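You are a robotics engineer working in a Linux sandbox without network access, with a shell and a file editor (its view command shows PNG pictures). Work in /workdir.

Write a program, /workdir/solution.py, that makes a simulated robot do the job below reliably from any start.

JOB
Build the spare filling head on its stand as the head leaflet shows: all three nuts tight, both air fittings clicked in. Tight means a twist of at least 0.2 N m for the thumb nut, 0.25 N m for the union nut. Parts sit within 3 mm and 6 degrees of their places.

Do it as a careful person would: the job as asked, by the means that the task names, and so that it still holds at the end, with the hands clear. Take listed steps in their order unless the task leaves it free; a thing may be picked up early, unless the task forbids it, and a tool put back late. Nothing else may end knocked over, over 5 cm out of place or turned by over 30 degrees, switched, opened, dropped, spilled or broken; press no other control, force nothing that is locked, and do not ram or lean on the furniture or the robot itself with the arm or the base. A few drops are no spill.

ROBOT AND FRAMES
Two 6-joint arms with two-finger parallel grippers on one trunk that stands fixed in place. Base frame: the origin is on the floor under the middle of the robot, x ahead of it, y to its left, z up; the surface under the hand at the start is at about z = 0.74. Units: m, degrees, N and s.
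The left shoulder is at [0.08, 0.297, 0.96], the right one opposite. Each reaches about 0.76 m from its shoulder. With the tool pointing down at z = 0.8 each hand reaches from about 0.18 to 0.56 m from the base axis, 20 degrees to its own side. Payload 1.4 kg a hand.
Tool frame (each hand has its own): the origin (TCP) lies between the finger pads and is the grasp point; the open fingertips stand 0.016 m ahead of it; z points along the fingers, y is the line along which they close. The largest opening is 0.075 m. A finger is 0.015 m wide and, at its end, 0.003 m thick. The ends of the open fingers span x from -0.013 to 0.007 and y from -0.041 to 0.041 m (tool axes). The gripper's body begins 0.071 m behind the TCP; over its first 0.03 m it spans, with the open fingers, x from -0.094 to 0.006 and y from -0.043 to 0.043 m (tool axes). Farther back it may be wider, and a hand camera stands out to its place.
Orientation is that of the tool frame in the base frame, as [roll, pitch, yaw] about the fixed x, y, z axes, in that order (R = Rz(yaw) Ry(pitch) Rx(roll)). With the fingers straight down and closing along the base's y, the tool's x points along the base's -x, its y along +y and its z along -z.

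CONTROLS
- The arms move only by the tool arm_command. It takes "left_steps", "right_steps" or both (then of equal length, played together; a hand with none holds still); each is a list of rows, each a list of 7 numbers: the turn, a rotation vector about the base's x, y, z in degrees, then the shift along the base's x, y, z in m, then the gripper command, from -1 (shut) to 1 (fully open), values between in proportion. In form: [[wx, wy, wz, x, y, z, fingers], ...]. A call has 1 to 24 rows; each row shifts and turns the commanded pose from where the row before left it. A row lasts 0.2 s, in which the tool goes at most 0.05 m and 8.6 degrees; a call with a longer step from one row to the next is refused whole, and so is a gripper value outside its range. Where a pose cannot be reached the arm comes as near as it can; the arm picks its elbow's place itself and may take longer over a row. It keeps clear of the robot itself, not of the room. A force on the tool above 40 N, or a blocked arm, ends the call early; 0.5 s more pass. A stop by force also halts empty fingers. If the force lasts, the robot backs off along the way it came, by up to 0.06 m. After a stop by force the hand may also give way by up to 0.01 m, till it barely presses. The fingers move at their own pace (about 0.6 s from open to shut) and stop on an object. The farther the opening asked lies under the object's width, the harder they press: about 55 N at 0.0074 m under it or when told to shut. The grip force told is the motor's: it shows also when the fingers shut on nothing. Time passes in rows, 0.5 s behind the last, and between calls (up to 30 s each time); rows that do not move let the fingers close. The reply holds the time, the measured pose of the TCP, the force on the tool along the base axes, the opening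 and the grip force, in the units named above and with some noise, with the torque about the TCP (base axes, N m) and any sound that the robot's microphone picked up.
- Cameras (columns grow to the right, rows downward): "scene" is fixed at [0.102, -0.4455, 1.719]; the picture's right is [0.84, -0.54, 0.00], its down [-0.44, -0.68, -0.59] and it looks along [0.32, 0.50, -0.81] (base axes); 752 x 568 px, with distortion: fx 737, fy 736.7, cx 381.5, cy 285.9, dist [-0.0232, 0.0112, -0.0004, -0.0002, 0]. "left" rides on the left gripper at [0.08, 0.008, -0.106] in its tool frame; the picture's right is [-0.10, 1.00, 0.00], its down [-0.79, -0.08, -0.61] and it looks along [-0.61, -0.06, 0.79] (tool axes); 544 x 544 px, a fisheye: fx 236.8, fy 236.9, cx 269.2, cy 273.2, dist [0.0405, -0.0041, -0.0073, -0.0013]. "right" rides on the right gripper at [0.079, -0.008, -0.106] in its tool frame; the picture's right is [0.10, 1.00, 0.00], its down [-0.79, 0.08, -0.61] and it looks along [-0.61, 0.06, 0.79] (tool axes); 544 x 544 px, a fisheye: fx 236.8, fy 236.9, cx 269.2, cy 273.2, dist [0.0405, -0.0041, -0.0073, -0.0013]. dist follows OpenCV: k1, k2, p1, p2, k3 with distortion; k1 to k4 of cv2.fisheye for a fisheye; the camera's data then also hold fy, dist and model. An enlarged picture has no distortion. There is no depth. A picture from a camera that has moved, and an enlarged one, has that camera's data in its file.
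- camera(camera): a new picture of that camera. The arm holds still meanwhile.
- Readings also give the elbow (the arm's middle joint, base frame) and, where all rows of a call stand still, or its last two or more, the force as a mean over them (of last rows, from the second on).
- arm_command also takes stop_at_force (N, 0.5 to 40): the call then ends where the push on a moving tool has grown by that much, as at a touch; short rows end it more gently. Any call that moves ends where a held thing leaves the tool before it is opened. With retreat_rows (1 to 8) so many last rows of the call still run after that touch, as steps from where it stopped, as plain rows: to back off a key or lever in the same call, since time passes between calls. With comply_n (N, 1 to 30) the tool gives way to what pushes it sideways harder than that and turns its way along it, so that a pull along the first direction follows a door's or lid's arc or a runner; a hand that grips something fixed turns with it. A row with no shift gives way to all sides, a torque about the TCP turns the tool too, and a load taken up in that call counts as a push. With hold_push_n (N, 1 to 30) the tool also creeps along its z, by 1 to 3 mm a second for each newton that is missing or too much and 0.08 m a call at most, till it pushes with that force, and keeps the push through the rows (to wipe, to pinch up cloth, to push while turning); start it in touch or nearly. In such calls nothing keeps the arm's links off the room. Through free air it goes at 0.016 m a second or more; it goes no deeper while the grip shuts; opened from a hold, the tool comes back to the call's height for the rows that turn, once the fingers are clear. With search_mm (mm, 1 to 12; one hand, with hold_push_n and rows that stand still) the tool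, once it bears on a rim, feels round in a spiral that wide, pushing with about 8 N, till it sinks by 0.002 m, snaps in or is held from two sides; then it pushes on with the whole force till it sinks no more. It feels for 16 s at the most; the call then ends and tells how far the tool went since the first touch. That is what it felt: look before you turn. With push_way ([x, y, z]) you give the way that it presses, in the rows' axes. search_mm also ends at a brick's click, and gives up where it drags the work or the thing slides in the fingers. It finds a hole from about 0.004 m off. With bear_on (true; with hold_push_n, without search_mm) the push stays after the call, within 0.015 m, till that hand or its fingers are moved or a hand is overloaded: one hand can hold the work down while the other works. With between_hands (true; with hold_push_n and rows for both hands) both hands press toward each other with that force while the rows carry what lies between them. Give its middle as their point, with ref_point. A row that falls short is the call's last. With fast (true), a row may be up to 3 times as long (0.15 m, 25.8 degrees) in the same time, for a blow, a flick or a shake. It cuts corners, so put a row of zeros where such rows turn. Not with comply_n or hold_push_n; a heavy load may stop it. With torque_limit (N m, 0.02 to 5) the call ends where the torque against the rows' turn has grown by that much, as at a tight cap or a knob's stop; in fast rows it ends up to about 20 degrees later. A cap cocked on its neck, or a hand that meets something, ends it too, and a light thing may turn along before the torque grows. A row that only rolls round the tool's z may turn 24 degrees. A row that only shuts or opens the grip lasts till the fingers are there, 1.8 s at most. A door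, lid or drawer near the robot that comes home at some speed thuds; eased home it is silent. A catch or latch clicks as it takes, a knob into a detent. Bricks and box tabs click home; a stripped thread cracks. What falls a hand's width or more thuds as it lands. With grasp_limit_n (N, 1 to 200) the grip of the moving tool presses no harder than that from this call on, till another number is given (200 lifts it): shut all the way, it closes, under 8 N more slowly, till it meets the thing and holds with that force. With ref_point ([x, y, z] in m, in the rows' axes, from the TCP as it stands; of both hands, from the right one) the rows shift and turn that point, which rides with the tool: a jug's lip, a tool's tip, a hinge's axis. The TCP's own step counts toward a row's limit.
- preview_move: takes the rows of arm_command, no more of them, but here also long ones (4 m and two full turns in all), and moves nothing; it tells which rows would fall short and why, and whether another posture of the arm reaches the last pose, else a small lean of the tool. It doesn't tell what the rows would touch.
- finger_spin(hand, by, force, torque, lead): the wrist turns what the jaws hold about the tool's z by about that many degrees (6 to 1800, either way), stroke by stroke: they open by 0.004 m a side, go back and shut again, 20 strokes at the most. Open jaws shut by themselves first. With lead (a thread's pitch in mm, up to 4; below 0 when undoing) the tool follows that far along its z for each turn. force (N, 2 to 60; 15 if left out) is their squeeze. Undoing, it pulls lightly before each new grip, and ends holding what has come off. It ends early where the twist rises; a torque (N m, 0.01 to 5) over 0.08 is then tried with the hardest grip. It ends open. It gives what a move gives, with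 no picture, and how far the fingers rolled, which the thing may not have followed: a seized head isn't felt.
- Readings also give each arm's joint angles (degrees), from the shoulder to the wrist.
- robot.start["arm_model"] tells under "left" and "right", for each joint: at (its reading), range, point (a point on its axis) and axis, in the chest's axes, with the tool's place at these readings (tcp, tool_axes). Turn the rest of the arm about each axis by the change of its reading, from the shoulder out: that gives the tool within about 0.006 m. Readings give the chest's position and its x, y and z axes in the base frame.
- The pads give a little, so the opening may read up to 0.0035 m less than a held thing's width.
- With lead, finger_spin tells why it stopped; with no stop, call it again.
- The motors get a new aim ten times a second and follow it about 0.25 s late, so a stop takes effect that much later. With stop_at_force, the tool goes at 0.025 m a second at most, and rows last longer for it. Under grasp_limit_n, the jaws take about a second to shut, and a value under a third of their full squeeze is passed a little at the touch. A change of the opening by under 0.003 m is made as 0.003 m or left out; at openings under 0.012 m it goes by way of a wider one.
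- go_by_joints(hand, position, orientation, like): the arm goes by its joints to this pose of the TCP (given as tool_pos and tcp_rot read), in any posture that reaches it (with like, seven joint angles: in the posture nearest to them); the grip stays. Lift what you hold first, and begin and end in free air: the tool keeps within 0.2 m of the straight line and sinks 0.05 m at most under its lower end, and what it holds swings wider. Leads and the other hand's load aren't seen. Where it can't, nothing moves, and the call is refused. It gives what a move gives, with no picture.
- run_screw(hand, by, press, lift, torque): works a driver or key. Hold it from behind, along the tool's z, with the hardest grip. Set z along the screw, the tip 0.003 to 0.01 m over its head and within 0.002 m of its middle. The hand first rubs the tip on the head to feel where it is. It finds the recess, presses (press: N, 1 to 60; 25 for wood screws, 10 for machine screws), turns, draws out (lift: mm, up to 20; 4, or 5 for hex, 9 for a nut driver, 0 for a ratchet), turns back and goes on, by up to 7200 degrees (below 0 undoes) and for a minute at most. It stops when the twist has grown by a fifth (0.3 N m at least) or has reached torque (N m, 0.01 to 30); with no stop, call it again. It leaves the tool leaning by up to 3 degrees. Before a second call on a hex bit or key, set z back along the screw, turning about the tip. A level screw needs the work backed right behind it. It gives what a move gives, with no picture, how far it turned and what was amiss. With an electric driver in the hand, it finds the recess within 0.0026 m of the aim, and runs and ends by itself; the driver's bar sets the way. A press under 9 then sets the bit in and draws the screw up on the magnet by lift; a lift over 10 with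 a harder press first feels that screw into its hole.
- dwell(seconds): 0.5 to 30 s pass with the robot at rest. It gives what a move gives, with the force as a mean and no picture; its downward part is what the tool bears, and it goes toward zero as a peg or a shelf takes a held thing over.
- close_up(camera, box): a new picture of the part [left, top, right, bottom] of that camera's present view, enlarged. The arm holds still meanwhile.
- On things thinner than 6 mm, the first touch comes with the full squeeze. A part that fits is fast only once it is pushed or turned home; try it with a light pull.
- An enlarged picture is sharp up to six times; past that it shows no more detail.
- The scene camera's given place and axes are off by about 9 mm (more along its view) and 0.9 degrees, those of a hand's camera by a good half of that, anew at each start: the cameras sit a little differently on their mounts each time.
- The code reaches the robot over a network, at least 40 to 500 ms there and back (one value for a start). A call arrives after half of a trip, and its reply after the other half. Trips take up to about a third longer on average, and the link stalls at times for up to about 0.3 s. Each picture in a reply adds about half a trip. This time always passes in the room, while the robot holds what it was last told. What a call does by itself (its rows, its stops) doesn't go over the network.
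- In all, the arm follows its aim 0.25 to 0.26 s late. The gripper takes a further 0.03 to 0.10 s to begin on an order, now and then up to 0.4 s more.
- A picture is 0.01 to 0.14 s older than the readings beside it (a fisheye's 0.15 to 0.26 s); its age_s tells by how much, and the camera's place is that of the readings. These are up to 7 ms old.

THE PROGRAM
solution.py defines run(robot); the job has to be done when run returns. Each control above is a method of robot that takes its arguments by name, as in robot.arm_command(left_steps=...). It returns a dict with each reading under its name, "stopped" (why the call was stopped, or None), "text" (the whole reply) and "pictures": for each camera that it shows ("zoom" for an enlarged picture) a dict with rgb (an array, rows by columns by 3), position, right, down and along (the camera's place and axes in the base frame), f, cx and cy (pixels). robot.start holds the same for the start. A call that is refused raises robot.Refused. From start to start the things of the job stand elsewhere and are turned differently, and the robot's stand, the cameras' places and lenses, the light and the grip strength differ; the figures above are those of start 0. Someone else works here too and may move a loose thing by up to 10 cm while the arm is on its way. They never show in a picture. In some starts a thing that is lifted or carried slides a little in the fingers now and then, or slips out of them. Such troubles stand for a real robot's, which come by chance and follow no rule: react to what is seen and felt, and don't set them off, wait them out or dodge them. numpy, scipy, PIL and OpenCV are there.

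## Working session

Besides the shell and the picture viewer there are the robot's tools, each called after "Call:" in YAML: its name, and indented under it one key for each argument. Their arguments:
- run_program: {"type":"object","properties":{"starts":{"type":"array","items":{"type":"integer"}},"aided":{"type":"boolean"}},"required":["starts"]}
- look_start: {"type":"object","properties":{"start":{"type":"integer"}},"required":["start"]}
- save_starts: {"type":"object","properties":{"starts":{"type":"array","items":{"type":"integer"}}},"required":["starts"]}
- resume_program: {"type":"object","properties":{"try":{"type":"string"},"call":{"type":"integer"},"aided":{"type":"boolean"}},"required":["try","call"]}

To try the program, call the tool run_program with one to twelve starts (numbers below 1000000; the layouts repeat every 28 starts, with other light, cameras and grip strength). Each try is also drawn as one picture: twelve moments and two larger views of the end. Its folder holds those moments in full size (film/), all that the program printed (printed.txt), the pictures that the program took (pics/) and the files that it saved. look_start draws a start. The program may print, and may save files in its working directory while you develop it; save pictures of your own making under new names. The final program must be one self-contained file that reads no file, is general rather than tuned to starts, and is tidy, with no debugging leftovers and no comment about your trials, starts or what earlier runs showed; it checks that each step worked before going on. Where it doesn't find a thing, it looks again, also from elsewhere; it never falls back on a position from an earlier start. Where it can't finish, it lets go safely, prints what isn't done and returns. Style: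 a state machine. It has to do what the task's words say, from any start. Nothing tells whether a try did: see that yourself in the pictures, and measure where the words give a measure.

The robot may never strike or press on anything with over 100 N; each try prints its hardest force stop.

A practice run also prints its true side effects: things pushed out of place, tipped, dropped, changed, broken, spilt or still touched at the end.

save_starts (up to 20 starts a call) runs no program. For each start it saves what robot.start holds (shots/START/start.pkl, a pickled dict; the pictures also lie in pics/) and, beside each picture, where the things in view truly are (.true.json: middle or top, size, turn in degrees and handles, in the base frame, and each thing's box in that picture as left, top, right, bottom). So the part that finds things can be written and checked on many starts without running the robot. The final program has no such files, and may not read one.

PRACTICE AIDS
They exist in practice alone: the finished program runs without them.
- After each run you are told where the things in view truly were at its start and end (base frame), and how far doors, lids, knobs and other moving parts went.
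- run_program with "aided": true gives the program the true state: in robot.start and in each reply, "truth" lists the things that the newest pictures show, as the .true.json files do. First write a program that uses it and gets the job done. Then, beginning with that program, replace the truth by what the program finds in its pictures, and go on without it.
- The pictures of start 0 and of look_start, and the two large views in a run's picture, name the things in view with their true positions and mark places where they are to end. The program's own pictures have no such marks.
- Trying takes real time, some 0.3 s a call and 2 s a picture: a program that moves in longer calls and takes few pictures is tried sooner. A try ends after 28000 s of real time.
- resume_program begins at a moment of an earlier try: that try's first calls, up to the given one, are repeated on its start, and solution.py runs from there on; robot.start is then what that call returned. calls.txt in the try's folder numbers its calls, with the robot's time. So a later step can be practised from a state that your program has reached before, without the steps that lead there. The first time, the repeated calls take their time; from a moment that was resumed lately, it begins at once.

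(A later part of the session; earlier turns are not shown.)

```bash
cd /workdir; cat src/k_job.py
```

```text
# --------------------------------------------------------------------------
# The state machine
# --------------------------------------------------------------------------

State = enum.Enum("State", "ORIENT SURVEY CHOOSE SEEK REACH GRASP CARRY SET_DOWN INSERT LEVEL SCREW CLICK "
                           "RELEASE CHECK RECOVER FINISH END")


class Job:
    """Each state is a method of the same name that returns the next state."""
    MOST_TROUBLES = 40
    LOOKOUTS = np.array([(-300, 90, 0), (-300, -170, 0), (-40, -170, 0), (-40, 70, 0),
                         (200, 70, 0), (200, -170, 0), (420, -170, 0), (420, 90, 0)]) * MM

    def __init__(self, robot):
        self.robot, self.world = robot, World()
        ahead = hinge(2, -90 * DEG, (0.52, 0.12, 0.74))
        self.calibration = Calibration({hand: Chain(robot.start, hand) for hand in HANDS}, inv(ahead))
        self.arms = {hand: Arm(robot, hand, self.calibration) for hand in HANDS}
        self.arms["left"].mate, self.arms["right"].mate = self.arms["right"], self.arms["left"]
        self.eyes = Eyes(robot, self.arms, self.calibration, self.world)
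        self.planner = Planner(self.arms, self.calibration, self.world)
        self.finder = Finder(self.world)
        self.move, self.troubles, self.oriented, self.doubted, self.bound = None, 0, False, set(), {}

    def run(self, state=State.ORIENT):
        while state is not State.END:
            try:
                state = getattr(self, state.name.lower())()
            except (Trouble, self.robot.Refused) as trouble:
                print(f"{state.name}: {trouble}")
                self.troubles += 1
                state = State.END if state is State.FINISH else State.RECOVER
            if self.troubles >= self.MOST_TROUBLES and state is not State.END:
                state = State.FINISH

    @property
    def arm(self):
        return self.move.arm

    @property
    def part(self):
        return self.move.part

    # ---- getting about

    def facing(self, arm, target, out, height, tilt, aside=0.0, twist=0.0):
        """The posture with the tool so far out from the shoulder toward a target."""
        turn = bearing(target - arm.foot)
        return arm.solve(pose(arm.foot + heading(turn + aside) * out + EZ * height, leaning(turn + twist, tilt)))

    def apart(self, arm, q, mate_q):
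        mate = arm.mate
        return clearance(*arm_balls(arm.frames(q[None]), OPEN), arm_bodies(mate.frames(mate_q), mate.opening), 0.1)[0]

    def travel(self, arm, q, pace=1.0, onward=()):
        """Goes to a posture; the other arm makes room for it and for the postures that are to follow."""
        mate, self.bound[arm] = arm.mate, arm.frames(q)[-1]
        crowded = min(self.apart(arm, at, mate.q) for at in (q, *onward)) < 25 * MM
        way = None if crowded and not (mate.parked or mate.part) else self.planner.route(arm, q)
        for who in (mate, arm):
            retreat = None if way or who.parked or who.part else self.planner.route(who, who.park)
            if retreat:
                who.glide(retreat)
                way = self.planner.route(arm, q)
        if way is None:
            raise Trouble(f"no free way for the {arm.hand} arm")
        arm.glide(way, pace)

    def spread(self, arm, opening):
        """Sets the opening for the next move, after rising to where the fingers have room for it."""
        openings, bodies = np.linspace(arm.opening, opening, 4), self.world.bodies()
        for way in self.planner.ladder(arm, arm.q):
            if min(self.planner.slack(arm, way[-1][None], width, bodies, 10 * MM)[0] for width in openings) > 4 * MM:
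                if way[1:]:
                    arm.glide(way[1:], 0.4)
                break
        arm.grip = opening

    def shift(self, arm, vector, pace=0.4):
        arm.glide(arm.line(shifted(arm.T, vector)), pace, free=False)

    def post_watcher(self):
        """Brings the idle hand to where its camera sees the part's place from the side."""
        arm, part, mate = self.arm, self.part, self.arm.mate
        lift = EZ * (part.kind.gates[0] - part.kind.drop + 4 * MM)
        working, last = arm.solve([shifted(self.move.place, lift), self.move.place])
        ghost = Body(part.shape, shifted(self.move.place, lift) @ arm.hold)
        bodies = self.world.bodies(part)

        def merit(q):
            if mate.room(q) < 4 * DEG or min(self.apart(mate, q, at) for at in (arm.q, working, last)) < 35 * MM:
                return 0
            if self.planner.slack(mate, q[None], mate.opening, bodies, 30 * MM)[0] < 20 * MM:
                return 0
            view = self.eyes.view(mate.hand, postures={arm.hand: working, mate.hand: q})
            shown = self.eyes.visible(view, apply(ghost.T, part.kind.points), bodies).mean()
            sideways = abs(unit(ghost.middle - view.eye) @ self.move.place[:3, 1])
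            return shown * (0.3 + sideways) / (0.2 + norm(ghost.middle - view.eye))

        posts = [self.facing(mate, ghost.middle, out, height, 50 * DEG, aside * DEG) for out in (0.27, 0.33, 0.4)
                 for height in (0.18, 0.24, 0.3) for aside in (-18, 0, 18)]
        best = max(posts, key=merit)
        if merit(best) > 1.25 * merit(mate.q):
            self.spread(mate, OPEN)
            self.travel(mate, best)

    # ---- looking

    def look(self, part):
        """Enlarged, registered views of a part at the stand from the cameras that can see it."""
        points = apply(part.T, part.kind.points)
        low, high = points.min(0) - 18 * MM, points.max(0) + [18 * MM, 18 * MM, 0]
        region = np.array(box(*zip(low - EZ * 20 * MM, high)))
        views = []
        for camera in (*HANDS, "scene"):
            if self.eyes.visible(self.eyes.view(camera), points, self.world.bodies(part)).mean() > 0.1:
                view = self.eyes.zoom(camera, region)
                if self.eyes.register([view], part):
                    views.append(view)
        return views

    def measure(self, part, shift, turn):
        """Corrects the pose of a part at the stand, expected within a shift and a turn."""
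        if not part.adopt(part.sight(self.look(part), self.world.bodies(), np.diag([shift] * 3 + [turn] * 3))):
            raise Trouble(f"the {part.kind.name} is not seen where it should be")
        if self.arm.part is part:
            self.arm.carry(part)

    def eye_on(self, arm, part, spread):
        """Corrects the pose of a part by one hand's own picture; tells if it may well be there."""
        shape, points = part.shape, apply(part.T, part.kind.points)
        if self.eyes.visible(self.eyes.view(arm.hand), points, self.world.bodies(part)).mean() < 0.4:
            return True
        view = self.eyes.zoom(arm.hand, part.middle + unit(shape.corners - shape.middle) * (shape.radius + 20 * MM))
        return part.adopt(part.sight([view], self.world.bodies(), spread))

    def clear_scene(self):
        """Folds the arms out of the scene camera's view."""
        for arm in self.arms.values():
            if not arm.parked:
                self.travel(arm, arm.park)

    def sight_from_above(self):
        """Views of the whole table from the scene camera, or None."""
        self.clear_scene()
        cells = self.world.grid(30 * MM).reshape(-1, 3) + EZ * 20 * MM
        views = [self.eyes.take("scene")] + self.eyes.tiles("scene", cells, 2.5, 7)
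        if self.eyes.register(views):
            self.eyes.scene = views[0].T
            return views
        return None

    def sight_of(self, target, stretch):
        """Views of the table round a target from the nearer hand, or None."""
        arm = min(self.arms.values(), key=lambda arm: norm(arm.foot - target))
        share = np.interp(norm(arm.foot - target), [0.2, 0.6], [0, 1])
        for out, height in itertools.product((stretch, stretch / 2, 0), (0.25, 0.29, 0.33)):
            q = self.facing(arm, target, 0.22 + share * (0.19 + out), height, share * (32 + 100 * out) * DEG)
            if arm.room(q) > 3 * DEG and self.planner.slack(arm, q[None], OPEN, self.world.bodies(), 0.1)[0] > 15 * MM:
                self.travel(arm, q)
                cells = self.world.grid(25 * MM).reshape(-1, 3) + EZ * 20 * MM
                near = cells[np.linalg.norm(cells - target, axis=1) < 0.26]
                views = [self.eyes.take(arm.hand)] + self.eyes.tiles(arm.hand, near, 3.2, 4)
                return views if self.eyes.register(views) else None
        return None

    # ---- states

    def orient(self):
        """Finds the bench, and learns each arm's errors from pictures of the stand."""
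        for arm in self.arms.values():
            arm.retake()
            arm.grip = 30 * MM
            arm.glide([arm.FOLDED, arm.park])
        self.eyes.find_bench()
        for hand, arm in self.arms.items():
            far = min(norm(arm.foot) - 0.03, 0.52)
            arm.glide([arm.FOLDED, self.facing(arm, np.zeros(3), np.clip(far - 0.1, 0.3, 0.42), 0.23, 20 * DEG)])
            self.eyes.find_mount(hand)
            self.eyes.register([self.eyes.take(hand)])
            stations = (0.33, 0.18, 0, 55), (far, 0.17, 40, 0), (0.33, 0.18, 10, -55), (0.33, 0.22, 55, 0)
            for out, height, tilt, twist in stations:
                self.travel(arm, self.facing(arm, np.zeros(3), out, height, tilt * DEG, twist=twist * DEG))
                self.eyes.register([self.eyes.take(hand), self.eyes.zoom(hand, STAND.corners)])
            arm.grip = OPEN
            self.travel(arm, arm.park)
        self.oriented = True
        return State.SURVEY

    def survey(self):
        """Finds all loose parts anew; if one is missing, it looks again from other places."""
        self.finder.charts, self.finder.former = [], [(part.kind, part.T) for part in self.world.loose()]
        for scatter in (0, 70 * MM):
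            for target in (None, *self.LOOKOUTS + scatter * RANDOM.uniform(-1, 1, self.LOOKOUTS.shape) * [1, 1, 0]):
                views = self.sight_from_above() if target is None else self.sight_of(target, 2 * scatter)
                if views:
                    self.finder.chart(views)
            for part in () if scatter else self.world.loose():
                part.T = None
            for chart in self.finder.charts:
                chart.add(self.world.loose())
            self.finder.search()
            if all(part.T is not None for part in self.world.parts):
                break
        self.finder.charts, due = [], self.world.due()
        return State.SEEK if due.T is not None and due.entered else State.CHOOSE

    def choose(self):
        """Picks the next move: for the part whose turn it is, or for one that is in its way."""
        self.move, part = None, self.world.due()
        if part is None:
            return State.FINISH
        if part.T is None:
            return State.SEEK
        if part.seated:
            self.move = self.planner.sweep(part)
            return State.SCREW
        if part.cocked:
            self.move = self.planner.straddle(part)
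        for loose in self.world.loose() if part.shape in (DISH, PLATE) else ():
            if self.move is None and loose is not part and not loose.handled and self.planner.in_the_way(loose):
                self.move = self.planner.stage(loose)
        self.move = self.move or self.planner.plan(part)
        if self.move is None:
            part.handled += 1
            raise Trouble(f"no way to take the {part.kind.name}")
        return State.REACH

    def seek(self):
        """Turns both hand cameras to the seat of a part that seems to be in it, or is nowhere else to be found."""
        part = self.world.due()
        for arm in self.arms.values():
            out, height = RANDOM.uniform((0.27, 0.2), (0.33, 0.3))
            self.spread(arm, OPEN)
            self.travel(arm, self.facing(arm, part.seat[:3, 3], out, height, 40 * DEG))
        if part.T is None:
            print(f"SEEK: the {part.kind.name} is not on the bench")
            self.troubles += 5
            part.T = part.seat
        self.move = Move(0, part, arm, 0, OPEN, None, None, part.seat, True)
        return State.CHECK

    def holding(self):
        """Tells by the fingers' opening if the part is between them."""
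        arm, width = self.arm, self.move.width
        return max(width - 5.5 * MM, 0.8 * MM) < arm.opening < width + 3 * MM

    def grasp_pose(self):
        """The tool's pose on the part; at a lying part the fingertips stay just off what it lies on."""
        T = self.part.T @ self.move.grip
        sunk = self.part.floor(self.part.T) - apply(T, both_fingers(self.move.width)[:, :3])[:, 2].min()
        return shifted(T, EZ * max(0, sunk + 0.3 * MM) * (self.part.T[2, 2] < 0.9))

    def reach(self):
        """Brings the open hand over the part, and makes sure that the loose parts lie as they did."""
        arm, part = self.arm, self.part
        self.spread(arm, self.move.opening)
        self.travel(arm, arm.solve(shifted(self.grasp_pose(), EZ * HOVER)), onward=[arm.solve(self.grasp_pose())])
        views = [self.eyes.take(arm.hand), self.eyes.take("scene")]
        self.eyes.register(views[:1])
        for moved in set(self.finder.gone(views)) - self.doubted:
            self.doubted.add(moved)
            raise Trouble(f"the {moved.kind.name} has been moved")
        if not self.eye_on(arm, part, np.diag([3 * MM, 3 * MM, 1.5 * MM, 0.4 * DEG, 0.4 * DEG, 1.5 * DEG])):
            self.finder.refuted.append((part.kind, part.T))
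            raise Trouble(f"the {part.kind.name} is not where it seemed to be")
        return State.GRASP

    def grasp(self):
        """Takes the part and lifts it; one that is stuck in its seat is every other time only pushed on."""
        arm, part, move = self.arm, self.part, self.move
        T = self.grasp_pose()
        for lift in (24 * MM, 12 * MM) if move.tight else ():
            arm.settle(shifted(T, EZ * lift), PAD, along=3 * MM)
        arm.glide(arm.line(shifted(T, EZ * 1.5 * MM)), 0.25)
        arm.settle(T, PAD, across=1.5 * MM)
        self.eye_on(arm, part, np.diag([1.5 * MM] * 3 + [0.3 * DEG] * 3))
        arm.settle(self.grasp_pose(), PAD, across=1.2 * MM)
        arm.fingers(0, part.kind.squeeze)
        arm.relax()
        part.handled += 1
        self.troubles += part.handled > 5
        askew = abs(move.grip[2, 1]) > (0.2 if arm.opening > move.width + 3 * MM else 0.8)
        if askew:
            move.width = max(arm.opening, 10 * MM)
        if not self.holding():
            raise Trouble(f"the fingers are {arm.opening / MM:.0f} mm apart on the {part.kind.name}")
        move.origin, self.doubted, arm.heard = part.T, set(), ""
        arm.carry(part)
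        if askew:
            self.planner.aside(move)
        else:
            pinched = apply(move.grip, PAD)
            arm.hold = turned(arm.hold, swing(arm.hold[:3, 2], arm.hold[:3, 2] * [1, 0, 1]), apply(arm.hold, pinched))
            arm.hold[1, 3] -= apply(arm.hold, pinched)[1]
        if move.levels:
            return State.LEVEL
        if move.final and part.entered and not part.kind.hoop and part.handled % 2 == 0:
            return State.INSERT
        move.lifted = True
        self.shift(arm, EZ * HOVER, 0.25)
        if not self.holding():
            raise Trouble(f"the {part.kind.name} did not come along")
        return State.CARRY

    def carry(self):
        """Takes the part to just over its goal."""
        arm, part, move = self.arm, self.part, self.move
        lift = self.planner.entry(part) if move.final else HOVER
        goal = part.kind.nearest(shifted(move.goal, EZ * lift), move.place @ arm.hold)
        if part.entered:
            self.shift(arm, EZ * (self.planner.entry(part) - self.height()), 0.25)
        self.travel(arm, arm.solve(goal @ inv(arm.hold)), 0.8, [arm.solve(move.place)])
        return State.INSERT if move.final else State.SET_DOWN

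    def tool_for(self, goal, lift=0.0):
        """The tool's pose that has the held part at a goal, or over it."""
        return self.part.kind.nearest(shifted(goal, EZ * lift), self.part.T) @ inv(self.arm.hold)

    def set_down(self):
        """Stands the part on the table, to be taken anew later."""
        arm, part = self.arm, self.part
        self.eye_on(arm, part, np.diag([2 * MM] * 3 + [2 * DEG] * 3))
        arm.carry(part)
        arm.press(arm.line(self.tool_for(self.move.goal, -1.5 * MM)), PAD, 1.5, pace=0.2)
        return State.RELEASE

    def align(self, gate, guided=False):
        """Brings the part just over a gate, so that a dip of the shoulder lands it in the middle."""
        arm, part = self.arm, self.part
        nose, over, across = EZ * part.kind.nose, 5 * MM, 1.5 * MM if guided else 0.45 * MM
        for attempt in range(6):
            point = apply(arm.hold, nose)
            way = EZ if guided else arm.jacobian(arm.q, point)[:3, 1]
            way = unit(way * np.sign(way[2]))
            goal = shifted(self.tool_for(part.seat, gate), way * over)
            miss = apply(goal, point) - apply(arm.T, point)
            if attempt and norm(np.cross(miss, way)) < across + 0.1 * MM * (attempt + 1) and abs(miss @ way) < 4 * MM:
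                return
            if norm(miss) > 8 * MM or miss[2] > over - MM:
                arm.glide(arm.line(shifted(goal, EZ * 2 * MM)), 0.25, free=miss[2] < 0)
            arm.settle(goal, point, way, across, 2.5 * MM, part.kind.turn, tries=10, sink=over - 0.5 * MM)
            self.measure(part, 1.3 * MM, 1 * DEG)

    def height(self):
        """How far the part is over its seat."""
        return self.part.T[2, 3] - self.part.seat[2, 3]

    def dip(self, depth, pushes):
        """Lowers the part by the shoulder alone, pushing harder while it hangs; tells if it got down."""
        arm = self.arm
        point = apply(arm.hold, EZ * self.part.kind.nose)
        goal = arm.q + np.eye(6)[1] * (depth - self.height()) / arm.jacobian(arm.q, point)[2, 1]
        for force, shake in pushes:
            if self.height() > depth + 2.2 * MM:
                arm.press([goal], point, force, shake, 2, pace=0.15)
        return self.height() <= depth + 2.2 * MM

    def insert(self):
        """Steers the part through each of its gates by sight, and presses it down onto its seat or its thread."""
        arm, part, kind = self.arm, self.part, self.part.kind
        self.post_watcher()
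        self.measure(part, 3.2 * MM, 2 * DEG)
        for gate in kind.gates[self.move.lifted | (kind.gates < self.height() + 3 * MM)]:
            depth = max(gate - (3.7 if kind.click else 5) * MM, kind.drop)
            for _ in range(5):
                self.align(gate, guided=gate < kind.gates[0])
                if self.dip(depth, ((1, 0), (3, 0.6 * DEG), (5, 1.6 * DEG))):
                    break
                self.shift(arm, EZ * (gate + 5 * MM - self.height()))
            else:
                raise Trouble(f"the {kind.name} does not go in")
        if kind.coil:
            self.align(2.5 * MM)
            self.dip(MM, [(0.5, 0)])
        for force, shake in () if kind.coil else ((2, 0), (5, 0.6 * DEG), (8, 1.6 * DEG)):
            if self.height() > kind.drop + kind.thread + MM:
                way = arm.line(self.tool_for(part.seat, kind.drop + kind.thread))
                arm.press(way, apply(arm.hold, EZ * kind.nose), force, shake, 2)
        arm.relax()
        if not part.entered:
            raise Trouble(f"the {kind.name} has missed its seat")
        return State.CLICK if kind.click else State.RELEASE

    def level(self):
        """Turns a cocked ring level, with its low side drawn against its host, and slides it down."""
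        arm, part, ring = self.arm, self.part, self.part.kind.hoop
        with contextlib.suppress(Trouble):
            self.measure(part, 2 * MM, 3 * DEG)
        uphill = -heading(bearing(part.T[:3, 2])) * MM
        for shift, force in ((uphill + EZ * (ring.gates[0] - 4 * MM), 1), (EZ * ring.drop, 3)):
            arm.press(arm.line(self.tool_for(shifted(part.seat, shift))), arm.hold[:3, 3], force, 0.6 * DEG)
        return State.RELEASE

    def screw(self):
        """Runs a nut down with a grip that slips at a safe torque; once the nut resists, it grips harder."""
        arm, part, kind, move, tools = self.arm, self.part, self.part.kind, self.move, self.move.grip
        self.spread(arm, move.opening)
        point, left, torque, proofs = inv(tools[0])[:3, 3], self.height(), 0, 0
        postures = arm.solve(shifted(part.seat, EZ * left) @ tools)
        self.travel(arm, arm.solve(shifted(part.seat @ tools[0], EZ * (left + HOVER))), onward=postures)
        arm.glide(arm.line(shifted(part.seat @ tools[0], EZ * left)), 0.25)
        idle = [arm.stroke(postures, point, 0)]
        while proofs < 2:
            if left < -2 * kind.pitch:
                raise Trouble(f"the {kind.name} does not come tight")
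            proving, part.T = torque > 0.13 and left < 1.5 * MM, shifted(part.seat, EZ * max(left, 0))
            postures = arm.solve(part.T @ tools[-6 * proving:])
            arm.glide(list(postures[-2::-1]))
            arm.fingers(0, (0.85 + 0.6 * proving) / move.width + 3)
            if not self.holding():
                raise Trouble(f"the fingers miss the {kind.name}")
            reading = arm.stroke(postures, point, 4)
            torque = reading - np.median(idle)
            idle += [reading - 0.04] * int(left > 2 * MM)
            proofs = proofs + 1 if proving and torque > kind.torque + 0.03 else 0
            left -= kind.pitch * (len(postures) - 1) / 36
            arm.relax()
            arm.fingers(move.opening)
        part.firm = True
        self.shift(arm, EZ * HOVER, 0.25)
        return State.CHECK

    def snapped(self):
        return self.part.kind.click and ("snap" in self.arm.heard or "click" in self.arm.heard)

    def click(self):
        """Presses a fitting harder and harder till it is heard to snap in."""
        arm, part = self.arm, self.part
        for force in (12, 19, 26, 32):
            with contextlib.suppress(Stop):
                arm.press([arm.solve(shifted(arm.T, -EZ * max(self.height(), MM)))], arm.hold[:3, 3], force, 0.5 * DEG)
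            arm.relax()
            if self.snapped():
                return State.RELEASE
            self.measure(part, 1.5 * MM, 2 * DEG)
            if self.height() > 4 * MM:
                break
        raise Trouble(f"the {part.kind.name} does not click in")

    def release(self):
        """Lets go; fingers that have no room to open take the part a little higher first."""
        arm, part, move = self.arm, self.part, self.move
        opening = min(move.width + 11 * MM, OPEN)
        part.firm |= self.snapped()
        arm.relax()
        arm.carry(None)
        arm.fingers(opening)
        for _ in range(3):
            if arm.opening < move.width + 3 * MM:
                arm.fingers(0, part.kind.squeeze)
                self.shift(arm, EZ * 4 * MM)
                arm.fingers(opening)
        self.shift(arm, EZ * HOVER, 0.25)
        if move.final:
            return State.CHECK
        part.T = shifted(part.kind.nearest(move.goal, part.T), gap(move.goal, part.T)[0] * [1, 1, 0])
        return State.CHOOSE

    def check(self):
        """Looks for the part in its seat and on the way into it; one that sits badly is taken up again."""
        part, kind, fits = self.part, self.part.kind, []
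        home = part.T = kind.nearest(shifted(part.seat, EZ * np.clip(self.height(), 0, kind.thread)), part.T)
        if not (kind.click and part.firm):
            views, spread = self.look(part), np.diag([1.5 * MM, 1.5 * MM, 2.5 * MM] + [2 * DEG] * 3)
            for T in (home, *[kind.nearest(snag, home) for snag in part.snags]):
                if not fits or fits[0].credit < 0.6 or fits[0].T[2, 2] < math.cos(6 * DEG):
                    part.T = T
                    fits.append(part.sight(views, self.world.bodies(), spread))
            if not part.adopt(max(fits, key=lambda fit: fit.credit + 0.04 * (fit is fits[0]))):
                part.T, part.seated = None, False
                raise Trouble(f"the {kind.name} is not seen in its place")
        shift, turn = gap(kind.nearest(part.seat, part.T), part.T)
        centred = not kind.coil or norm(shift[:2]) < (1.5 + 0.3 * part.handled) * MM
        level = -2.6 * MM < shift[2] < kind.thread + 2.6 * MM and norm(turn) < 6 * DEG
        part.firm &= shift[2] < 2.6 * MM or not kind.thread
        part.seated = centred and level and (part.firm or not kind.click)
        part.done = part.seated and part.firm
        if part.done:
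            self.planner.failures.clear()
        elif not part.seated:
            print(f"CHECK: the {kind.name} is {norm(shift) / MM:.1f} mm and {norm(turn) / DEG:.0f} degrees off")
            self.troubles += 1
        return State.CHOOSE

    def recover(self):
        """With the part still in hand, tries again or puts it back; else frees the hand and surveys the bench."""
        if self.move is None:
            return State.SURVEY if self.oriented else State.ORIENT
        arm, part, move = self.arm, self.part, self.move
        move.setbacks += 1
        self.planner.failures.append((arm, self.bound[arm]))
        if arm.part and self.holding() and move.setbacks < 4 and not self.snapped():
            if move.setbacks > 1:
                move.goal, move.place, move.final = move.origin, move.origin @ inv(arm.hold), False
            return State.CARRY
        if arm.part and move.final and norm((part.middle - part.seat[:3, 3])[:2]) < 15 * MM and move.setbacks < 6:
            return State.RELEASE
        if arm.part:
            arm.carry(None)
            part.T = None
        if arm.grip < move.width:
            arm.fingers(move.opening)
        self.move = None
        self.travel(arm, arm.park, 0.5)
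        return State.SEEK if part is self.world.due() and part.T is not None and part.entered else State.SURVEY

    def finish(self):
        """Tells how far the job has got, and takes the hands away."""
        undone = [part.kind.name for part in self.world.parts if not part.done]
        print("Not done: " + ", ".join(undone) if undone else "The filling head is built.")
        for arm in self.arms.values():
            arm.carry(None)
            arm.fingers(max(arm.grip, arm.opening + 10 * MM))
            way = self.planner.route(arm, arm.park)
            if way:
                arm.glide(way)
        return State.END


def run(robot):
    Job(robot).run()
```

```bash
cd /workdir; cat src/j_plan.py; cat src/g_parts.py
```

```text
# --------------------------------------------------------------------------
# Planning: grips, places to set a part down, and ways through the air
# --------------------------------------------------------------------------

HOVER = 28 * MM


@dataclasses.dataclass
class Move:
    """One carry of a part.

    grip is the tool's pose on the part; place and goal are the poses of tool and part at the end, origin is the
    part's at the start. final: it ends in the seat. tight: there is little room round the grip. levels: it only
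    sets a cocked ring straight. lifted: the part has left the place where it was taken.
    """
    cost: float
    part: Part
    arm: Arm
    width: float
    opening: float
    grip: np.ndarray
    place: np.ndarray
    goal: np.ndarray
    final: bool
    tight: bool = False
    levels: bool = False
    lifted: bool = False
    origin: np.ndarray = None
    setbacks: int = 0


class Planner:
    """Chooses moves by their cost, on what is known of the bench; it moves nothing."""
    MARGINS = np.array([9, 5.5, 3]) * MM
    SKEWS = np.array([0, -22, 22, -44, 44, -67, 67, 90]) * DEG
    ROOMY, AIRY = 8 * MM, 18 * MM

    def __init__(self, arms, calibration, world):
        self.arms, self.calibration, self.world = arms, calibration, world
        self.daring, self.failures = 0, []

    def slack(self, arm, postures, opening, bodies, enough, floor=None, load=()):
        """How far the arm keeps clear beyond its margins; fingertips may come down to a floor."""
        centres, radii = arm_balls(arm.frames(postures), opening, load)
        if floor is not None:
            centres[..., 2] += np.clip(floor + 9 * MM - centres[..., 2], 0, 4.5 * MM) * (radii < 2.6 * MM)
        free = clearance(centres, radii, [*bodies, self.world.surroundings], enough)
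        return np.minimum(free, arm.off_trunk(postures, opening, enough))

    def entry(self, part):
        """The height over its seat at which a part is well clear of what it goes into."""
        lifts = np.arange(0, 140, 2) * MM
        points = apply(part.drawn, part.kind.points) + lifts[:, None, None] * EZ
        far = clearance(points, np.zeros(points.shape[1]), self.world.before(part), 20 * MM)
        return lifts[far < 11 * MM].max()

    def effort(self, arm, tools, lifts):
        """How awkward these tool poses are for an arm, and its postures there at each lift."""
        postures = arm.solve(np.stack([shifted(tools, EZ * lift) for lift in lifts], -3))
        room = arm.room(postures).min(-1)
        cost = 2 * np.maximum(0, 1 - room / (22 * DEG)) ** 2 + postures[..., 0, 4:] ** 2 @ [0.5, 0.25]
        return np.where(room > (2 if self.daring else 4.5) * DEG, cost + self.distrust(arm, tools), np.inf), postures

    def distrust(self, arm, tools):
        """A cost for tool poses like those with which an arm has lately failed."""
        return sum(2 * np.exp(3 * (np.einsum("...ij,ij", tools[..., :3, :3], T[:3, :3]) - 3))
                   * (np.linalg.norm((tools - T)[..., :2, 3], axis=-1) < 60 * MM)
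                   for who, T in self.failures if who is arm)

    def tools(self, part, T, skews):
        """For each grip of a part at pose T: the tool's poses, and how far each is askew to a lying part."""
        grips = part.kind.grips[0][:, None]
        if part.kind.folds or abs(T[2, 2]) > 0.9:
            return T @ part.kind.turns @ grips, np.zeros(len(part.kind.turns))
        tools = T @ hinge(2, bearing(T[2, :2]) + np.array([0, math.pi])) @ grips
        tools, skews = np.repeat(tools @ pose(PAD), len(skews), 1), np.tile(skews, 2)
        tools[..., :3, :3] = hinge(2, skews)[:, :3, :3] @ tools[..., :3, :3]
        return tools @ pose(-PAD), abs(skews)

    def holds(self, arm, part, T, lift, bodies=None, seat=False, wanted=True):
        """For each grip of a part at pose T: the least cost, the tool's pose, the opening and if room is tight."""
        grips, widths, costs = part.kind.grips
        tools, skews = self.tools(part, T, self.SKEWS if T is part.T else [0])
        cost, postures = self.effort(arm, tools, np.linspace(0, 1, 3) ** 1.5 * lift)
        cost[(abs(tools[..., 2, 1]) > 0.2) | (tools[..., 2, 2] > 0.2) | ~np.reshape(wanted, (-1, 1))] = np.inf
        cost += ((np.arccos(np.clip(-tools[..., 2, 2], -1, 1)) - 20 * DEG) / ((40 if seat else 60) * DEG)) ** 2
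        cost += costs[:, None] + skews / (11 * DEG)
        lengths = np.ptp(part.shape.corners[:, 2]) + 2 * abs((grips @ pose(PAD))[:, 2, 3:] - part.shape.middle[2])
        spans = np.minimum((widths[:, None] + 16 * MM * np.sin(skews)) / np.cos(skews),
                           widths[:, None] * np.cos(skews) + lengths.round(2) * np.sin(skews))
        cost[spans > OPEN - 6 * MM] = np.inf
        openings, tight = np.zeros(cost.shape), np.zeros(cost.shape, bool)
        fitted = seat or (T is part.T and part.entered)
        floor = np.inf if fitted else part.floor(T)
        for span in np.unique(spans[np.isfinite(cost)]) if bodies is not None else ():
            chosen, tried = np.nonzero(np.isfinite(cost) & (spans == span)), np.minimum(span + 2 * self.MARGINS, OPEN)
            slack = np.array([self.slack(arm, postures[chosen].reshape(-1, 6), opening, bodies, self.ROOMY, floor)
                              .reshape(-1, 3).min(1) for opening in tried])
            slack = np.minimum.accumulate(slack[::-1])[::-1]
            crowding = 2 * (1 - slack / self.ROOMY) ** 2 + [[0.3 * fitted], [0.3 * (not fitted)], [2]]
            crowding -= np.minimum(slack, 0) / MM
            crowding[slack < -(2 + self.daring) * MM * (T is part.T)] = np.inf
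            cost[chosen] += crowding.min(0)
            openings[chosen], tight[chosen] = tried[crowding.argmin(0)], crowding.min(0) > 1.8
        best = np.arange(len(cost)), cost.argmin(1)
        return cost[best], tools[best], openings[best], tight[best]

    def seat_holds(self, arm, part, bodies):
        T = shifted(part.drawn, EZ * part.kind.drop)
        return self.holds(arm, part, T, self.entry(part) - part.kind.drop, bodies, seat=True)

    @functools.lru_cache(maxsize=40)
    def later_holds(self, arm, part):
        return self.seat_holds(arm, part, self.world.before(part))

    @staticmethod
    def move(part, arm, pick, place, goal, final):
        best = (pick[0] + place[0]).argmin()
        return Move(pick[0][best] + place[0][best], part, arm, part.kind.grips[1][best], pick[2][best],
                    inv(part.T) @ pick[1][best], place[1][best], goal, final, pick[3][best])

    def direct(self, part, bodies):
        """The best move that takes a part straight to its seat; its cost may be infinite."""
        moves = []
        for arm in self.arms.values():
            pick = self.holds(arm, part, part.T, HOVER, bodies)
            moves.append(self.move(part, arm, pick, self.seat_holds(arm, part, bodies), part.seat, True))
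        return min(moves, key=lambda move: move.cost)

    def onward(self, part, T, bodies=None):
        """The cost of taking a part from pose T to its seat when its turn has come, or else of standing it up."""
        costs, standing_up = [], np.where((part.kind.grips[0][:, 2, 2] < -0.55) & (T[2, 2] < 0.9), 9, np.inf)
        for arm in self.arms.values():
            seat = np.minimum(self.later_holds(arm, part)[0], standing_up)
            costs.append((self.holds(arm, part, T, HOVER, bodies, wanted=np.isfinite(seat))[0] + seat).min())
        return min(costs)

    def spots(self, part):
        """Free places on the table, each with a cost for how cramped it is."""
        cells = self.world.grid(15 * MM).reshape(-1, 3)
        columns = cells[:, None] + np.array([4, 20, 60])[:, None] * EZ * MM
        things = [body for body in self.world.bodies(part) if body is not self.world.table]
        free = np.minimum(clearance(columns, np.zeros(3), things, 0.2), (cells[:, :2] - self.world.AREA[0]).min(1))
        free -= np.sort(part.shape.high - part.shape.low)[1] / 2
        shoulders = np.array([apply(self.calibration.base, arm.chain.foot) for arm in self.arms.values()])
        away = np.linalg.norm((cells[:, None] - shoulders)[..., :2], axis=-1)
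        cost = 2 * np.maximum(0, 1 - free / (45 * MM)) ** 2
        rank = np.where(free > 12 * MM, cost + (away.min(1) / 0.1 - 3.6) ** 2 + away.max(1) / 0.3, np.inf)
        found = []
        while len(found) < 10 and np.isfinite(rank.min()):
            found.append((cells[rank.argmin()], cost[rank.argmin()]))
            rank[np.linalg.norm(cells - found[-1][0], axis=1) < 60 * MM] = np.inf
        return found

    def stage(self, part, keep_clear=None):
        """The best move that sets a part down where it can be taken to its seat from, or None."""
        bodies = self.world.bodies(part)
        picks = {arm: self.holds(arm, part, part.T, HOVER, bodies) for arm in self.arms.values()}
        picks = {arm: pick for arm, pick in picks.items() if np.isfinite(pick[0]).any()}
        things = [body for body in bodies if body is not self.world.table]
        lying = part.T[2, 2] < 0.9
        rests = [rest for rest in part.kind.rests if rest[2, 2] > 0.9 or (lying and abs(rest[2, 2]) < 0.13)]
        options = []
        for (spot, cramped), rest in itertools.product(self.spots(part) if picks else (), rests):
            period = 360 if rest[2, 2] < 0.9 else 360 // (part.kind.folds or 360)
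            for turn in range(0, period, 30):
                T = hinge(2, turn * DEG, spot) @ rest
                points = apply(T, part.kind.points)
                if clearance(points[None], np.zeros(len(points)), things, 20 * MM)[0] < 10 * MM:
                    continue
                if keep_clear is not None and norm(spot - keep_clear) < 0.15:
                    continue
                onward = self.onward(part, T)
                for arm, pick in picks.items() if np.isfinite(onward) else ():
                    hope = cramped + onward + (pick[0] + self.holds(arm, part, T, HOVER)[0]).min()
                    options.append((hope, cramped, arm, T))
        moves, later = [], self.world.before(part) + [p for p in self.world.loose() if p is not part]
        for hope, cramped, arm, T in sorted(options, key=lambda option: option[0])[:40]:
            if not np.isfinite(hope) or len(moves) == 5:
                break
            place = self.holds(arm, part, T, HOVER, bodies, wanted=np.isfinite(picks[arm][0]))
            move = self.move(part, arm, picks[arm], place, T, False)
            if np.isfinite(move.cost):
                move.cost += cramped + self.onward(part, T, later)
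            if np.isfinite(move.cost):
                moves.append(move)
        return min(moves, key=lambda move: move.cost, default=None)

    def aside(self, move):
        """Changes a move so that it sets the part down in a free place, lying as it does now."""
        arm, part = move.arm, move.part
        spots, cramped = zip(*self.spots(part))
        under = np.append(part.middle[:2], part.floor(part.T))
        motions = np.concatenate([hinge(2, np.arange(0, 360, 30) * DEG, spot) for spot in spots]) @ pose(-under)
        cost, postures = self.effort(arm, motions @ arm.T, (0, HOVER))
        slack = self.slack(arm, postures[:, 0], move.opening, self.world.bodies(part), self.ROOMY, 0)
        best = motions[(cost + np.repeat(cramped, 12) + 9 * (1 - slack / self.ROOMY) ** 2).argmin()]
        move.goal, move.place, move.final = best @ part.T, best @ arm.T, False

    def unblock(self, part):
        """A move that takes away the nearest loose part that hems this one in, or None."""
        near = sorted((p for p in self.world.loose() if p is not part), key=lambda p: norm(p.middle - part.middle))
        for hope in (self.direct, self.any_hold):
            for count, neighbour in enumerate(near):
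                if np.isfinite(hope(part, self.world.bodies(part, *near[:count + 1])).cost):
                    move = self.stage(neighbour, keep_clear=part.middle)
                    if move:
                        return move
        return None

    def any_hold(self, part, bodies):
        picks = [(arm, self.holds(arm, part, part.T, HOVER, bodies)) for arm in self.arms.values()]
        return min((self.move(part, arm, pick, pick, part.T, False) for arm, pick in picks), key=lambda move: move.cost)

    def in_the_way(self, part):
        """Tells if a loose part has to be moved before the head is built up over it or in front of it."""
        points = abs(apply(part.T, part.kind.points))
        if ((points[:, 0] < 134 * MM) & (points[:, 1] < 42 * MM)).any():
            return True
        later = self.any_hold(part, self.world.before(part)).cost
        return later > self.any_hold(part, self.world.before(self.world.parts[0])).cost + 1.5

    def plan(self, part):
        """The next move toward seating a part, with narrower margins if need be; or None."""
        for self.daring in (0, 1.5, 3):
            move = self.next_move(part)
            if move:
                break
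        self.daring = 0
        return move

    def next_move(self, part):
        direct = self.direct(part, self.world.bodies(part))
        staged = self.stage(part) if direct.cost > 6 else None
        if staged and staged.cost < direct.cost + 1 - 2 * part.handled:
            return staged
        return direct if np.isfinite(direct.cost) else self.unblock(part)

    def sweep(self, part):
        """The best stroke round a nut, as a move with a grip for each 10 degrees."""
        angles, options = np.arange(720, 0, -10) * DEG, []
        for arm, (grip, width, _) in itertools.product(self.arms.values(), zip(*part.kind.grips)):
            if grip[0, 2] > -0.1 and grip[2, 2] < -0.49:
                tools, opening = hinge(2, angles) @ grip, min(width + 22 * MM, OPEN)
                postures = arm.solve(part.drawn @ tools)
                friction = abs(np.gradient(postures, 10 * DEG, axis=0)) @ (Arm.STIFFNESS * Arm.DRAG[0])
                free = (arm.room(postures) > 9 * DEG) & (abs(postures[:, 4]) < 65 * DEG) & (friction < 3.5)
                free &= arm.room(arm.solve(shifted(part.drawn, EZ * HOVER) @ tools)) > 3 * DEG
                free &= self.slack(arm, postures, opening, self.world.bodies(part), self.ROOMY, part.kind.seat) > 0
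                for run in ndimage.find_objects(ndimage.label(free)[0]):
                    spare = max(0, len(tools[run]) - 17) // 2
                    run = slice(run[0].start + spare, run[0].stop - spare)
                    if len(tools[run]) > 5:
                        cost = 5 * friction[run].mean() - len(tools[run]) + 2 * self.distrust(arm, tools[run][0])
                        options.append(Move(cost, part, arm, width, opening, tools[run], None, part.seat, True))
        if not options:
            raise Trouble(f"no room to turn the {part.kind.name}")
        return min(options, key=lambda move: move.cost)

    def straddle(self, part):
        """The best move that takes a cocked ring by its outside and turns it level, or None."""
        ring, moves = part.kind.hoop, []
        grips, (width, *_), _ = ring.grips
        grips, opening = (ring.turns @ grips[grips[:, 2, 2] < -0.45, None]).reshape(-1, 4, 4), width + 14 * MM
        picks, places = part.T @ grips, shifted(ring.nearest(part.seat, part.T), EZ * ring.drop) @ grips
        for arm in self.arms.values():
            cost = 20 * picks[:, 2, 1] ** 2 + 4 * (1 + places[:, 2, 2])
            for tools in (picks, places):
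                effort, postures = self.effort(arm, tools, (0, HOVER))
                slack = self.slack(arm, postures[:, 0], opening, self.world.bodies(part), MM)
                cost += effort - np.minimum(slack, 0) / MM
            grip, place = grips[cost.argmin()], places[cost.argmin()]
            if cost.min() < 15:
                moves.append(Move(cost.min(), part, arm, width, opening, grip, place, part.seat, True, levels=True))
        return min(moves, key=lambda move: move.cost, default=None)

    @staticmethod
    def ladder(arm, q):
        """Ways out of a posture: straight up by more and more, and then also back; the tool leans where it has to."""
        T = arm.frames(q)[-1]
        back = (arm.foot - T[:3, 3]) * [1, 1, 0]
        leans, aheads = np.array(list(itertools.product(np.arange(-30, 60, 3) * DEG, (0, 15 * MM)))).T
        tools = np.array([shifted(turned(T, np.cross(EZ, unit(back)) * lean, apply(T, PAD)), EY * ahead)
                          for lean, ahead in zip(leans, aheads)])

        def rung(shift):
            postures = arm.solve(shifted(tools, shift))
            ease = np.minimum(arm.room(postures) / (4 * DEG), arm.off_trunk(postures, OPEN, 10 * MM) / (10 * MM))
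            best = postures[(ease - abs(leans) * 0.2 / shift[2] - aheads / 0.05).argmax()]
            return np.clip(best, arm.chain.low + 4 * DEG, arm.chain.high - 4 * DEG)

        ways, up = [[q]], [q]
        for lift in np.array([25, 55, 95, 140, 190, 245, 300]) * MM:
            if T[2, 3] + lift < 0.36:
                up = up + [rung(EZ * lift)]
                ways += [up, up + [rung(EZ * lift + back * max(0, 1 - 0.3 / norm(back)))]]
        return ways

    def route(self, arm, goal):
        """Postures that lead an arm to this one clear of everything, or None."""
        mate = arm.mate
        bodies = self.world.bodies(arm.part) + arm_bodies(mate.frames(), mate.opening)
        load = [np.insert(apply(arm.hold, arm.part.kind.points), 3, 0, axis=1)] if arm.part else []

        @functools.cache
        def slack(a, b):
            postures = np.linspace(a, b, 2 + int(max(abs(np.subtract(a, b)) * [3, 3, 2, 1.5, 1, 1]) / (6 * DEG)))
            return self.slack(arm, postures, max(arm.opening, arm.grip), bodies, self.AIRY, load=load).min()

        def length(way):
            return (abs(np.diff(way, axis=0)) / Arm.STRIDE).max(1).sum()

        def climbs(way):
            least = min(slack(way[0], way[0]) - 1.5 * MM, 3 * MM)
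            return all(slack(a, b) >= least for a, b in itertools.pairwise(way))

        outs, ins = ([way for way in (list(map(tuple, way)) for way in self.ladder(arm, q)) if climbs(way)]
                     for q in (arm.q, goal))
        ways = sorted(itertools.product(outs, ins), key=lambda pair: length(pair[0] + pair[1][::-1]))
        for wanted in (self.AIRY, self.AIRY / 2, 2 * MM):
            for out, home in ways:
                if slack(out[-1], home[-1]) >= wanted:
                    return list(np.array(out[1:] + home[::-1]))
        return None


# --------------------------------------------------------------------------
# The job: what goes where, in the leaflet's order
# --------------------------------------------------------------------------

class Kind:
    """A kind of part. Lengths are given in mm, angles in degrees, weight and squeeze in N.

    seat:    the height of its foot once it is fitted
    pinches: where the fingertips go: a point, the turn of the hand, the width and a cost
    gates:   heights over the seat at which it enters a close fit
    rests:   the tilts at which it can lie
    folds:   how many turns about its axis look alike (0: all)
    drop:    how far over the seat the fingers have to let go
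    nose:    the height on the part that has to meet the first gate
    thread:  a nut's length of thread and its pitch; torque: what counts as tight
    click:   whether it snaps in
    hoop:    for a ring that is carried by its wall, the same ring taken by its outside
    coil:    a spring's wire
    """
    TILTS = np.array([*range(-130, 141, 10), 35, 45, 55, 160]) * DEG

    def __init__(self, name, shape, weight, seat, pinches, gates, rests, folds=0, squeeze=200, drop=0, nose=0,
                 thread=(0, 0), torque=0, click=False, hoop=None, coil=None):
        self.name, self.shape, self.weight, self.folds, self.squeeze = name, shape, weight, folds, squeeze
        self.seat, self.gates, self.drop, self.click = seat * MM, np.array(gates) * MM, drop * MM, click
        (self.thread, self.pitch), self.torque, self.hoop = np.array(thread) * MM, torque, hoop
        self.nose, self.coil = nose * MM, coil
        self.turn = min(1.5 * DEG, 0.6 * MM / shape.radius * (1 if folds else 2))
        self.pinches = [(np.array(point) * MM, turn * DEG, width * MM, cost) for point, turn, width, cost in pinches]
        self.turns = hinge(2, np.linspace(0, 2 * math.pi, folds or 24, endpoint=False))
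        self.points = shape.creases(max(4 * MM, shape.radius / 6))[:, :3]
        self.rests = [self.resting(rot(EY * tilt * DEG) @ rot(EZ * roll * DEG)) for tilt in rests
                      for roll in ((0, 90) if folds and tilt % 180 else (0,))]

    def resting(self, rotation):
        """The pose with this rotation on the table, its middle over the origin."""
        middle = rotation @ self.shape.middle
        return pose((-middle[0], -middle[1], -(self.points @ rotation[2]).min()), rotation)

    def grips(self):
        """Poses of the tool in the part's axes, with the width held and a cost."""
        found = []
        for (point, turn, width, cost), tilt in itertools.product(self.pinches, self.TILTS):
            rise = (6 * abs(math.sin(tilt)) + 4.5 * max(math.cos(tilt), 0)) * MM
            T = pose(point + EZ * rise, leaning(turn, tilt)) @ pose(-PAD + EZ * 2 * MM * (width > 35 * MM and tilt > 1))
            fingers = both_fingers(width + 6 * MM)
            if self.hoop or self.shape.distance(apply(T, np.vstack([fingers, HAND_BALLS])[:, :3])).min() > 1.5 * MM:
                found.append((T, width, cost))
        return [np.array(column) for column in zip(*found)]

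    def apart(self, poses, T):
        """How far the part's ends lie from where they are at pose T, for each of some poses."""
        ends = self.shape.corners[[0, -1]] * (1 if self.folds else EZ)
        return np.linalg.norm(apply_each(poses, ends) - apply(T, ends), axis=2).max(1)

    def nearest(self, goal, T):
        """Of the poses that look like the goal, the one nearest to T."""
        if not self.folds:
            return pose(goal[:3, 3], rot(swing(T[:3, 2], goal[:3, 2])) @ T[:3, :3])
        return max(goal @ self.turns, key=lambda option: option[:3, 0] @ T[:3, 0])


def around(height, width, turns=(0,), at=(0, 0), cost=0):
    return [((*at, height), turn, width, cost) for turn in turns]


def fitting_pinches(width):
    return around(16, width) + around(10, width + 1.4, cost=2) + around(23.5, width, cost=2)


DISH_PINCHES = [pinch for aside in (0, -1, 1)
                for turns, at in (((90, 270), (39.1, 13 * aside)), ((0, 180), (26 * aside, 26.1)))
                for pinch in around(8 + 3 * abs(aside), 1.8, turns, at, 3 * abs(aside))] + around(6, 54, cost=5)
PLATE_PINCHES = around(1, 31, (90, 270), (-4, 0)) + around(1, 60, (0, 180), (-4, 0))
BODY_PINCHES = around(66, 49, range(0, 180, 15)) + around(30, 49, (0, 90), cost=2)
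GRIPPER_PINCHES = [pinch for height, cost in ((67, 0), (42, 2)) for width, turn in ((31.8, 90), (27.8, 0))
                   for pinch in around(height, width, [turn], cost=cost)]
BUFFERS = Kind("buffer", BUFFER, 0.05, 78, around(2.5, 22), [36], [0, 90], squeeze=11)
THUMB_NUTS = Kind("thumb nut", THUMB_NUT, 0.55, 100, around(8.5, 26), [14], [0, 54, 90, 180],
                  thread=(7, 1.25), torque=0.2)
HOOP = Kind("valve gasket", GASKET, 0.03, 124, around(-3, 48.8), [12], [0], drop=4.5)

# Each step: the kind of part, its place along the stand, and the part that guides it.
STEPS = [
    (BUFFERS, -POST_X, None),
    (BUFFERS, POST_X, None),
    (Kind("drip dish", DISH, 0.2, 8, DISH_PINCHES, [5], [0, 90, 180], folds=2), VALVE_X, None),
    (Kind("carrier plate", PLATE, 3.2, 90, PLATE_PINCHES, [24], [0], folds=1), 0, None),
    (THUMB_NUTS, -POST_X, None),
    (THUMB_NUTS, POST_X, None),
    (Kind("valve body", VALVE_BODY, 3.5, 45.3, BODY_PINCHES, [54.5, 6.7], [0, 90, 180], folds=2), VALVE_X, PLATE),
    (Kind("nozzle liner", LINER, 1.1, 33, around(92, 41) + around(55, 41, cost=2), [74.5], [0, 58, 70, 82, 90, 180],
          drop=2, nose=16), VALVE_X, VALVE_BODY),
    (Kind("valve stem", STEM, 1.0, 54.5, around(86, 10) + around(14, 17.4, cost=2), [25], [0, 83],
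          nose=30), VALVE_X, LINER),
    (Kind("valve gasket", GASKET, 0.03, 124, around(1.3, 3.4, (0, 180), (0, 22.7)), [12], [0],
          drop=10.7, hoop=HOOP), VALVE_X, LINER),
    (Kind("valve spring", SPRING, 0.05, 114.1, around(19, 25) + around(22, 25, cost=1.5), [22], [0, 90],
          drop=4, coil=SPRING_WIRE), VALVE_X, LINER),
    (Kind("air cylinder", CYLINDER, 1.5, 129, around(33, 40), [7], [0, 97, 180]), VALVE_X, LINER),
    (Kind("union nut", UNION_NUT, 2.0, 113.6, around(18, 58.5), [33.4], [0, 90, 180],
          nose=30, thread=(4.5, 1.5), torque=0.25), VALVE_X, CYLINDER),
    (Kind("photo eye", PHOTO_EYE, 0.2, 80, around(30, 14.7), [20], [0, 93]), EYE_X, PLATE),
    (Kind("cap gripper", CAP_GRIPPER, 1.4, 41.7, GRIPPER_PINCHES, [58.3, 36.3], [0, 85, 180],
          folds=2), WINDOW_X, PLATE),
    (Kind("black air fitting", BLACK_FITTING, 0.05, 112.8, fitting_pinches(12.6), [9], [91, 0, 180],
          click=True), WINDOW_X, CAP_GRIPPER),
    (Kind("blue air fitting", BLUE_FITTING, 0.05, 168.3, fitting_pinches(14.6), [9], [91, 0, 180],
          click=True), VALVE_X, CYLINDER),
]


class Part(Body):
    """A part of the job, to be fitted into its host. Its pose T is None while its place is unknown."""

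    def __init__(self, kind, x, host):
        super().__init__(kind.shape, None)
        self.kind, self.host, self.drawn = kind, host, pose((x * MM, 0, kind.seat))
        self.seated, self.firm, self.done, self.handled = False, not (kind.thread or kind.click), False, 0

    @property
    def seat(self):
        """Its place as drawn, shifted by the play that its host has taken up."""
        if self.host is None or not self.host.seated:
            return self.drawn
        mouth = np.append(self.drawn[:2, 3], self.host.kind.seat + self.host.shape.high[2])
        play = apply(self.host.T @ inv(self.host.kind.nearest(self.host.drawn, self.host.T)), mouth) - mouth
        return shifted(self.drawn, np.clip(play, -1.5 * MM, 1.5 * MM) * [1, 1, 0])

    @property
    def entered(self):
        """Tells if it is in its seat, or on its way into it."""
        shift, turn = gap(self.kind.nearest(self.seat, self.T), self.T)
        inside = norm(shift[:2]) < 7 * MM and -8 * MM < shift[2] < self.kind.gates[0] + 3 * MM
        return self.cocked or (inside and norm(turn) < 20 * DEG)

    @property
    def cocked(self):
        """Tells if it is a ring that hangs askew on its host."""
        shift = gap(self.seat, self.T)[0]
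        return self.kind.hoop and norm(shift[:2]) < 17 * MM and abs(shift[2]) < 15 * MM

    @property
    def snags(self):
        """Poses in which it may hang on the way into its seat."""
        if self.kind.hoop:
            return [pose(self.seat[:3, 3] + (EZ * 7 + 1.5 * downhill) * MM, rot(np.cross(EZ, downhill) * 18 * DEG))
                    for downhill in map(heading, np.arange(0, 360, 45) * DEG)]
        return [shifted(self.seat, EZ * gate) for gate in self.kind.gates]

    def sight(self, views, bodies, spread):
        """The best match of the part near its supposed pose; a coil is tried in several turns."""
        coil, others = self.kind.coil, [body for body in bodies if body is not self]
        guesses = [Body(coil, self.T @ turn) for turn in self.kind.turns[::3]] if coil else [self]
        if coil:
            spread = np.vstack([spread, twists(turns=[self.T[:3, 2] * 12 * DEG])])
        fits = [Sighting(views, guess, others).fit(spread, 2 if coil else 5) for guess in guesses]
        return max(fits, key=lambda seen: seen.credit)

    def adopt(self, seen):
        """Takes the pose of a sighting if that is sure, and tells if it is."""
        if seen.credit > 0.39:
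            self.T = self.kind.nearest(seen.T, self.T)
        return seen.credit > 0.39

    def floor(self, T):
        return apply(T, self.kind.points)[:, 2].min()


class World:
    """All that is known to be on and around the bench."""
    AREA = np.array([[-428, -270], [550, 320]]) * MM

    def __init__(self):
        self.table, self.stand = Body(TABLE, pose()), Body(STAND, pose())
        self.posts = [Body(POST, pose(EX * x * MM)) for x in (-POST_X, POST_X)]
        self.holder, self.rest = Body(HOLDER, pose((-0.26, -0.05, 0))), Body(REST, pose((0.29, -0.16, 0)))
        self.bench = [self.stand, *self.posts, self.holder, self.rest, self.table]
        self.surroundings, self.leaflet = Body(SURROUNDINGS, pose()), Body(LEAFLET, pose(EY * 0.1))
        self.parts = []
        for kind, x, host in STEPS:
            self.parts.append(Part(kind, x, next((part for part in self.parts if part.shape is host), None)))

    def due(self):
        """The part whose turn it is, or None."""
        return next((part for part in self.parts if not part.done), None)

    def fixed(self, but=None):
        return self.bench + [part for part in self.parts if part.seated and part is not but]

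    def loose(self):
        return [part for part in self.parts if part.T is not None and not part.seated]

    def bodies(self, *but):
        return [*self.bench, self.leaflet] + [part for part in self.parts if part.T is not None and part not in but]

    def before(self, part):
        """The bench as it will be when it is this part's turn, without the loose parts."""
        return [*self.bench, self.leaflet] + [Body(p.shape, p.drawn) for p in self.parts[:self.parts.index(part)]]

    def grid(self, step):
        xs, ys = (np.arange(low + step / 2, high, step) for low, high in self.AREA.T)
        return np.stack([*np.meshgrid(xs, ys), np.zeros((len(ys), len(xs)))], -1)
```

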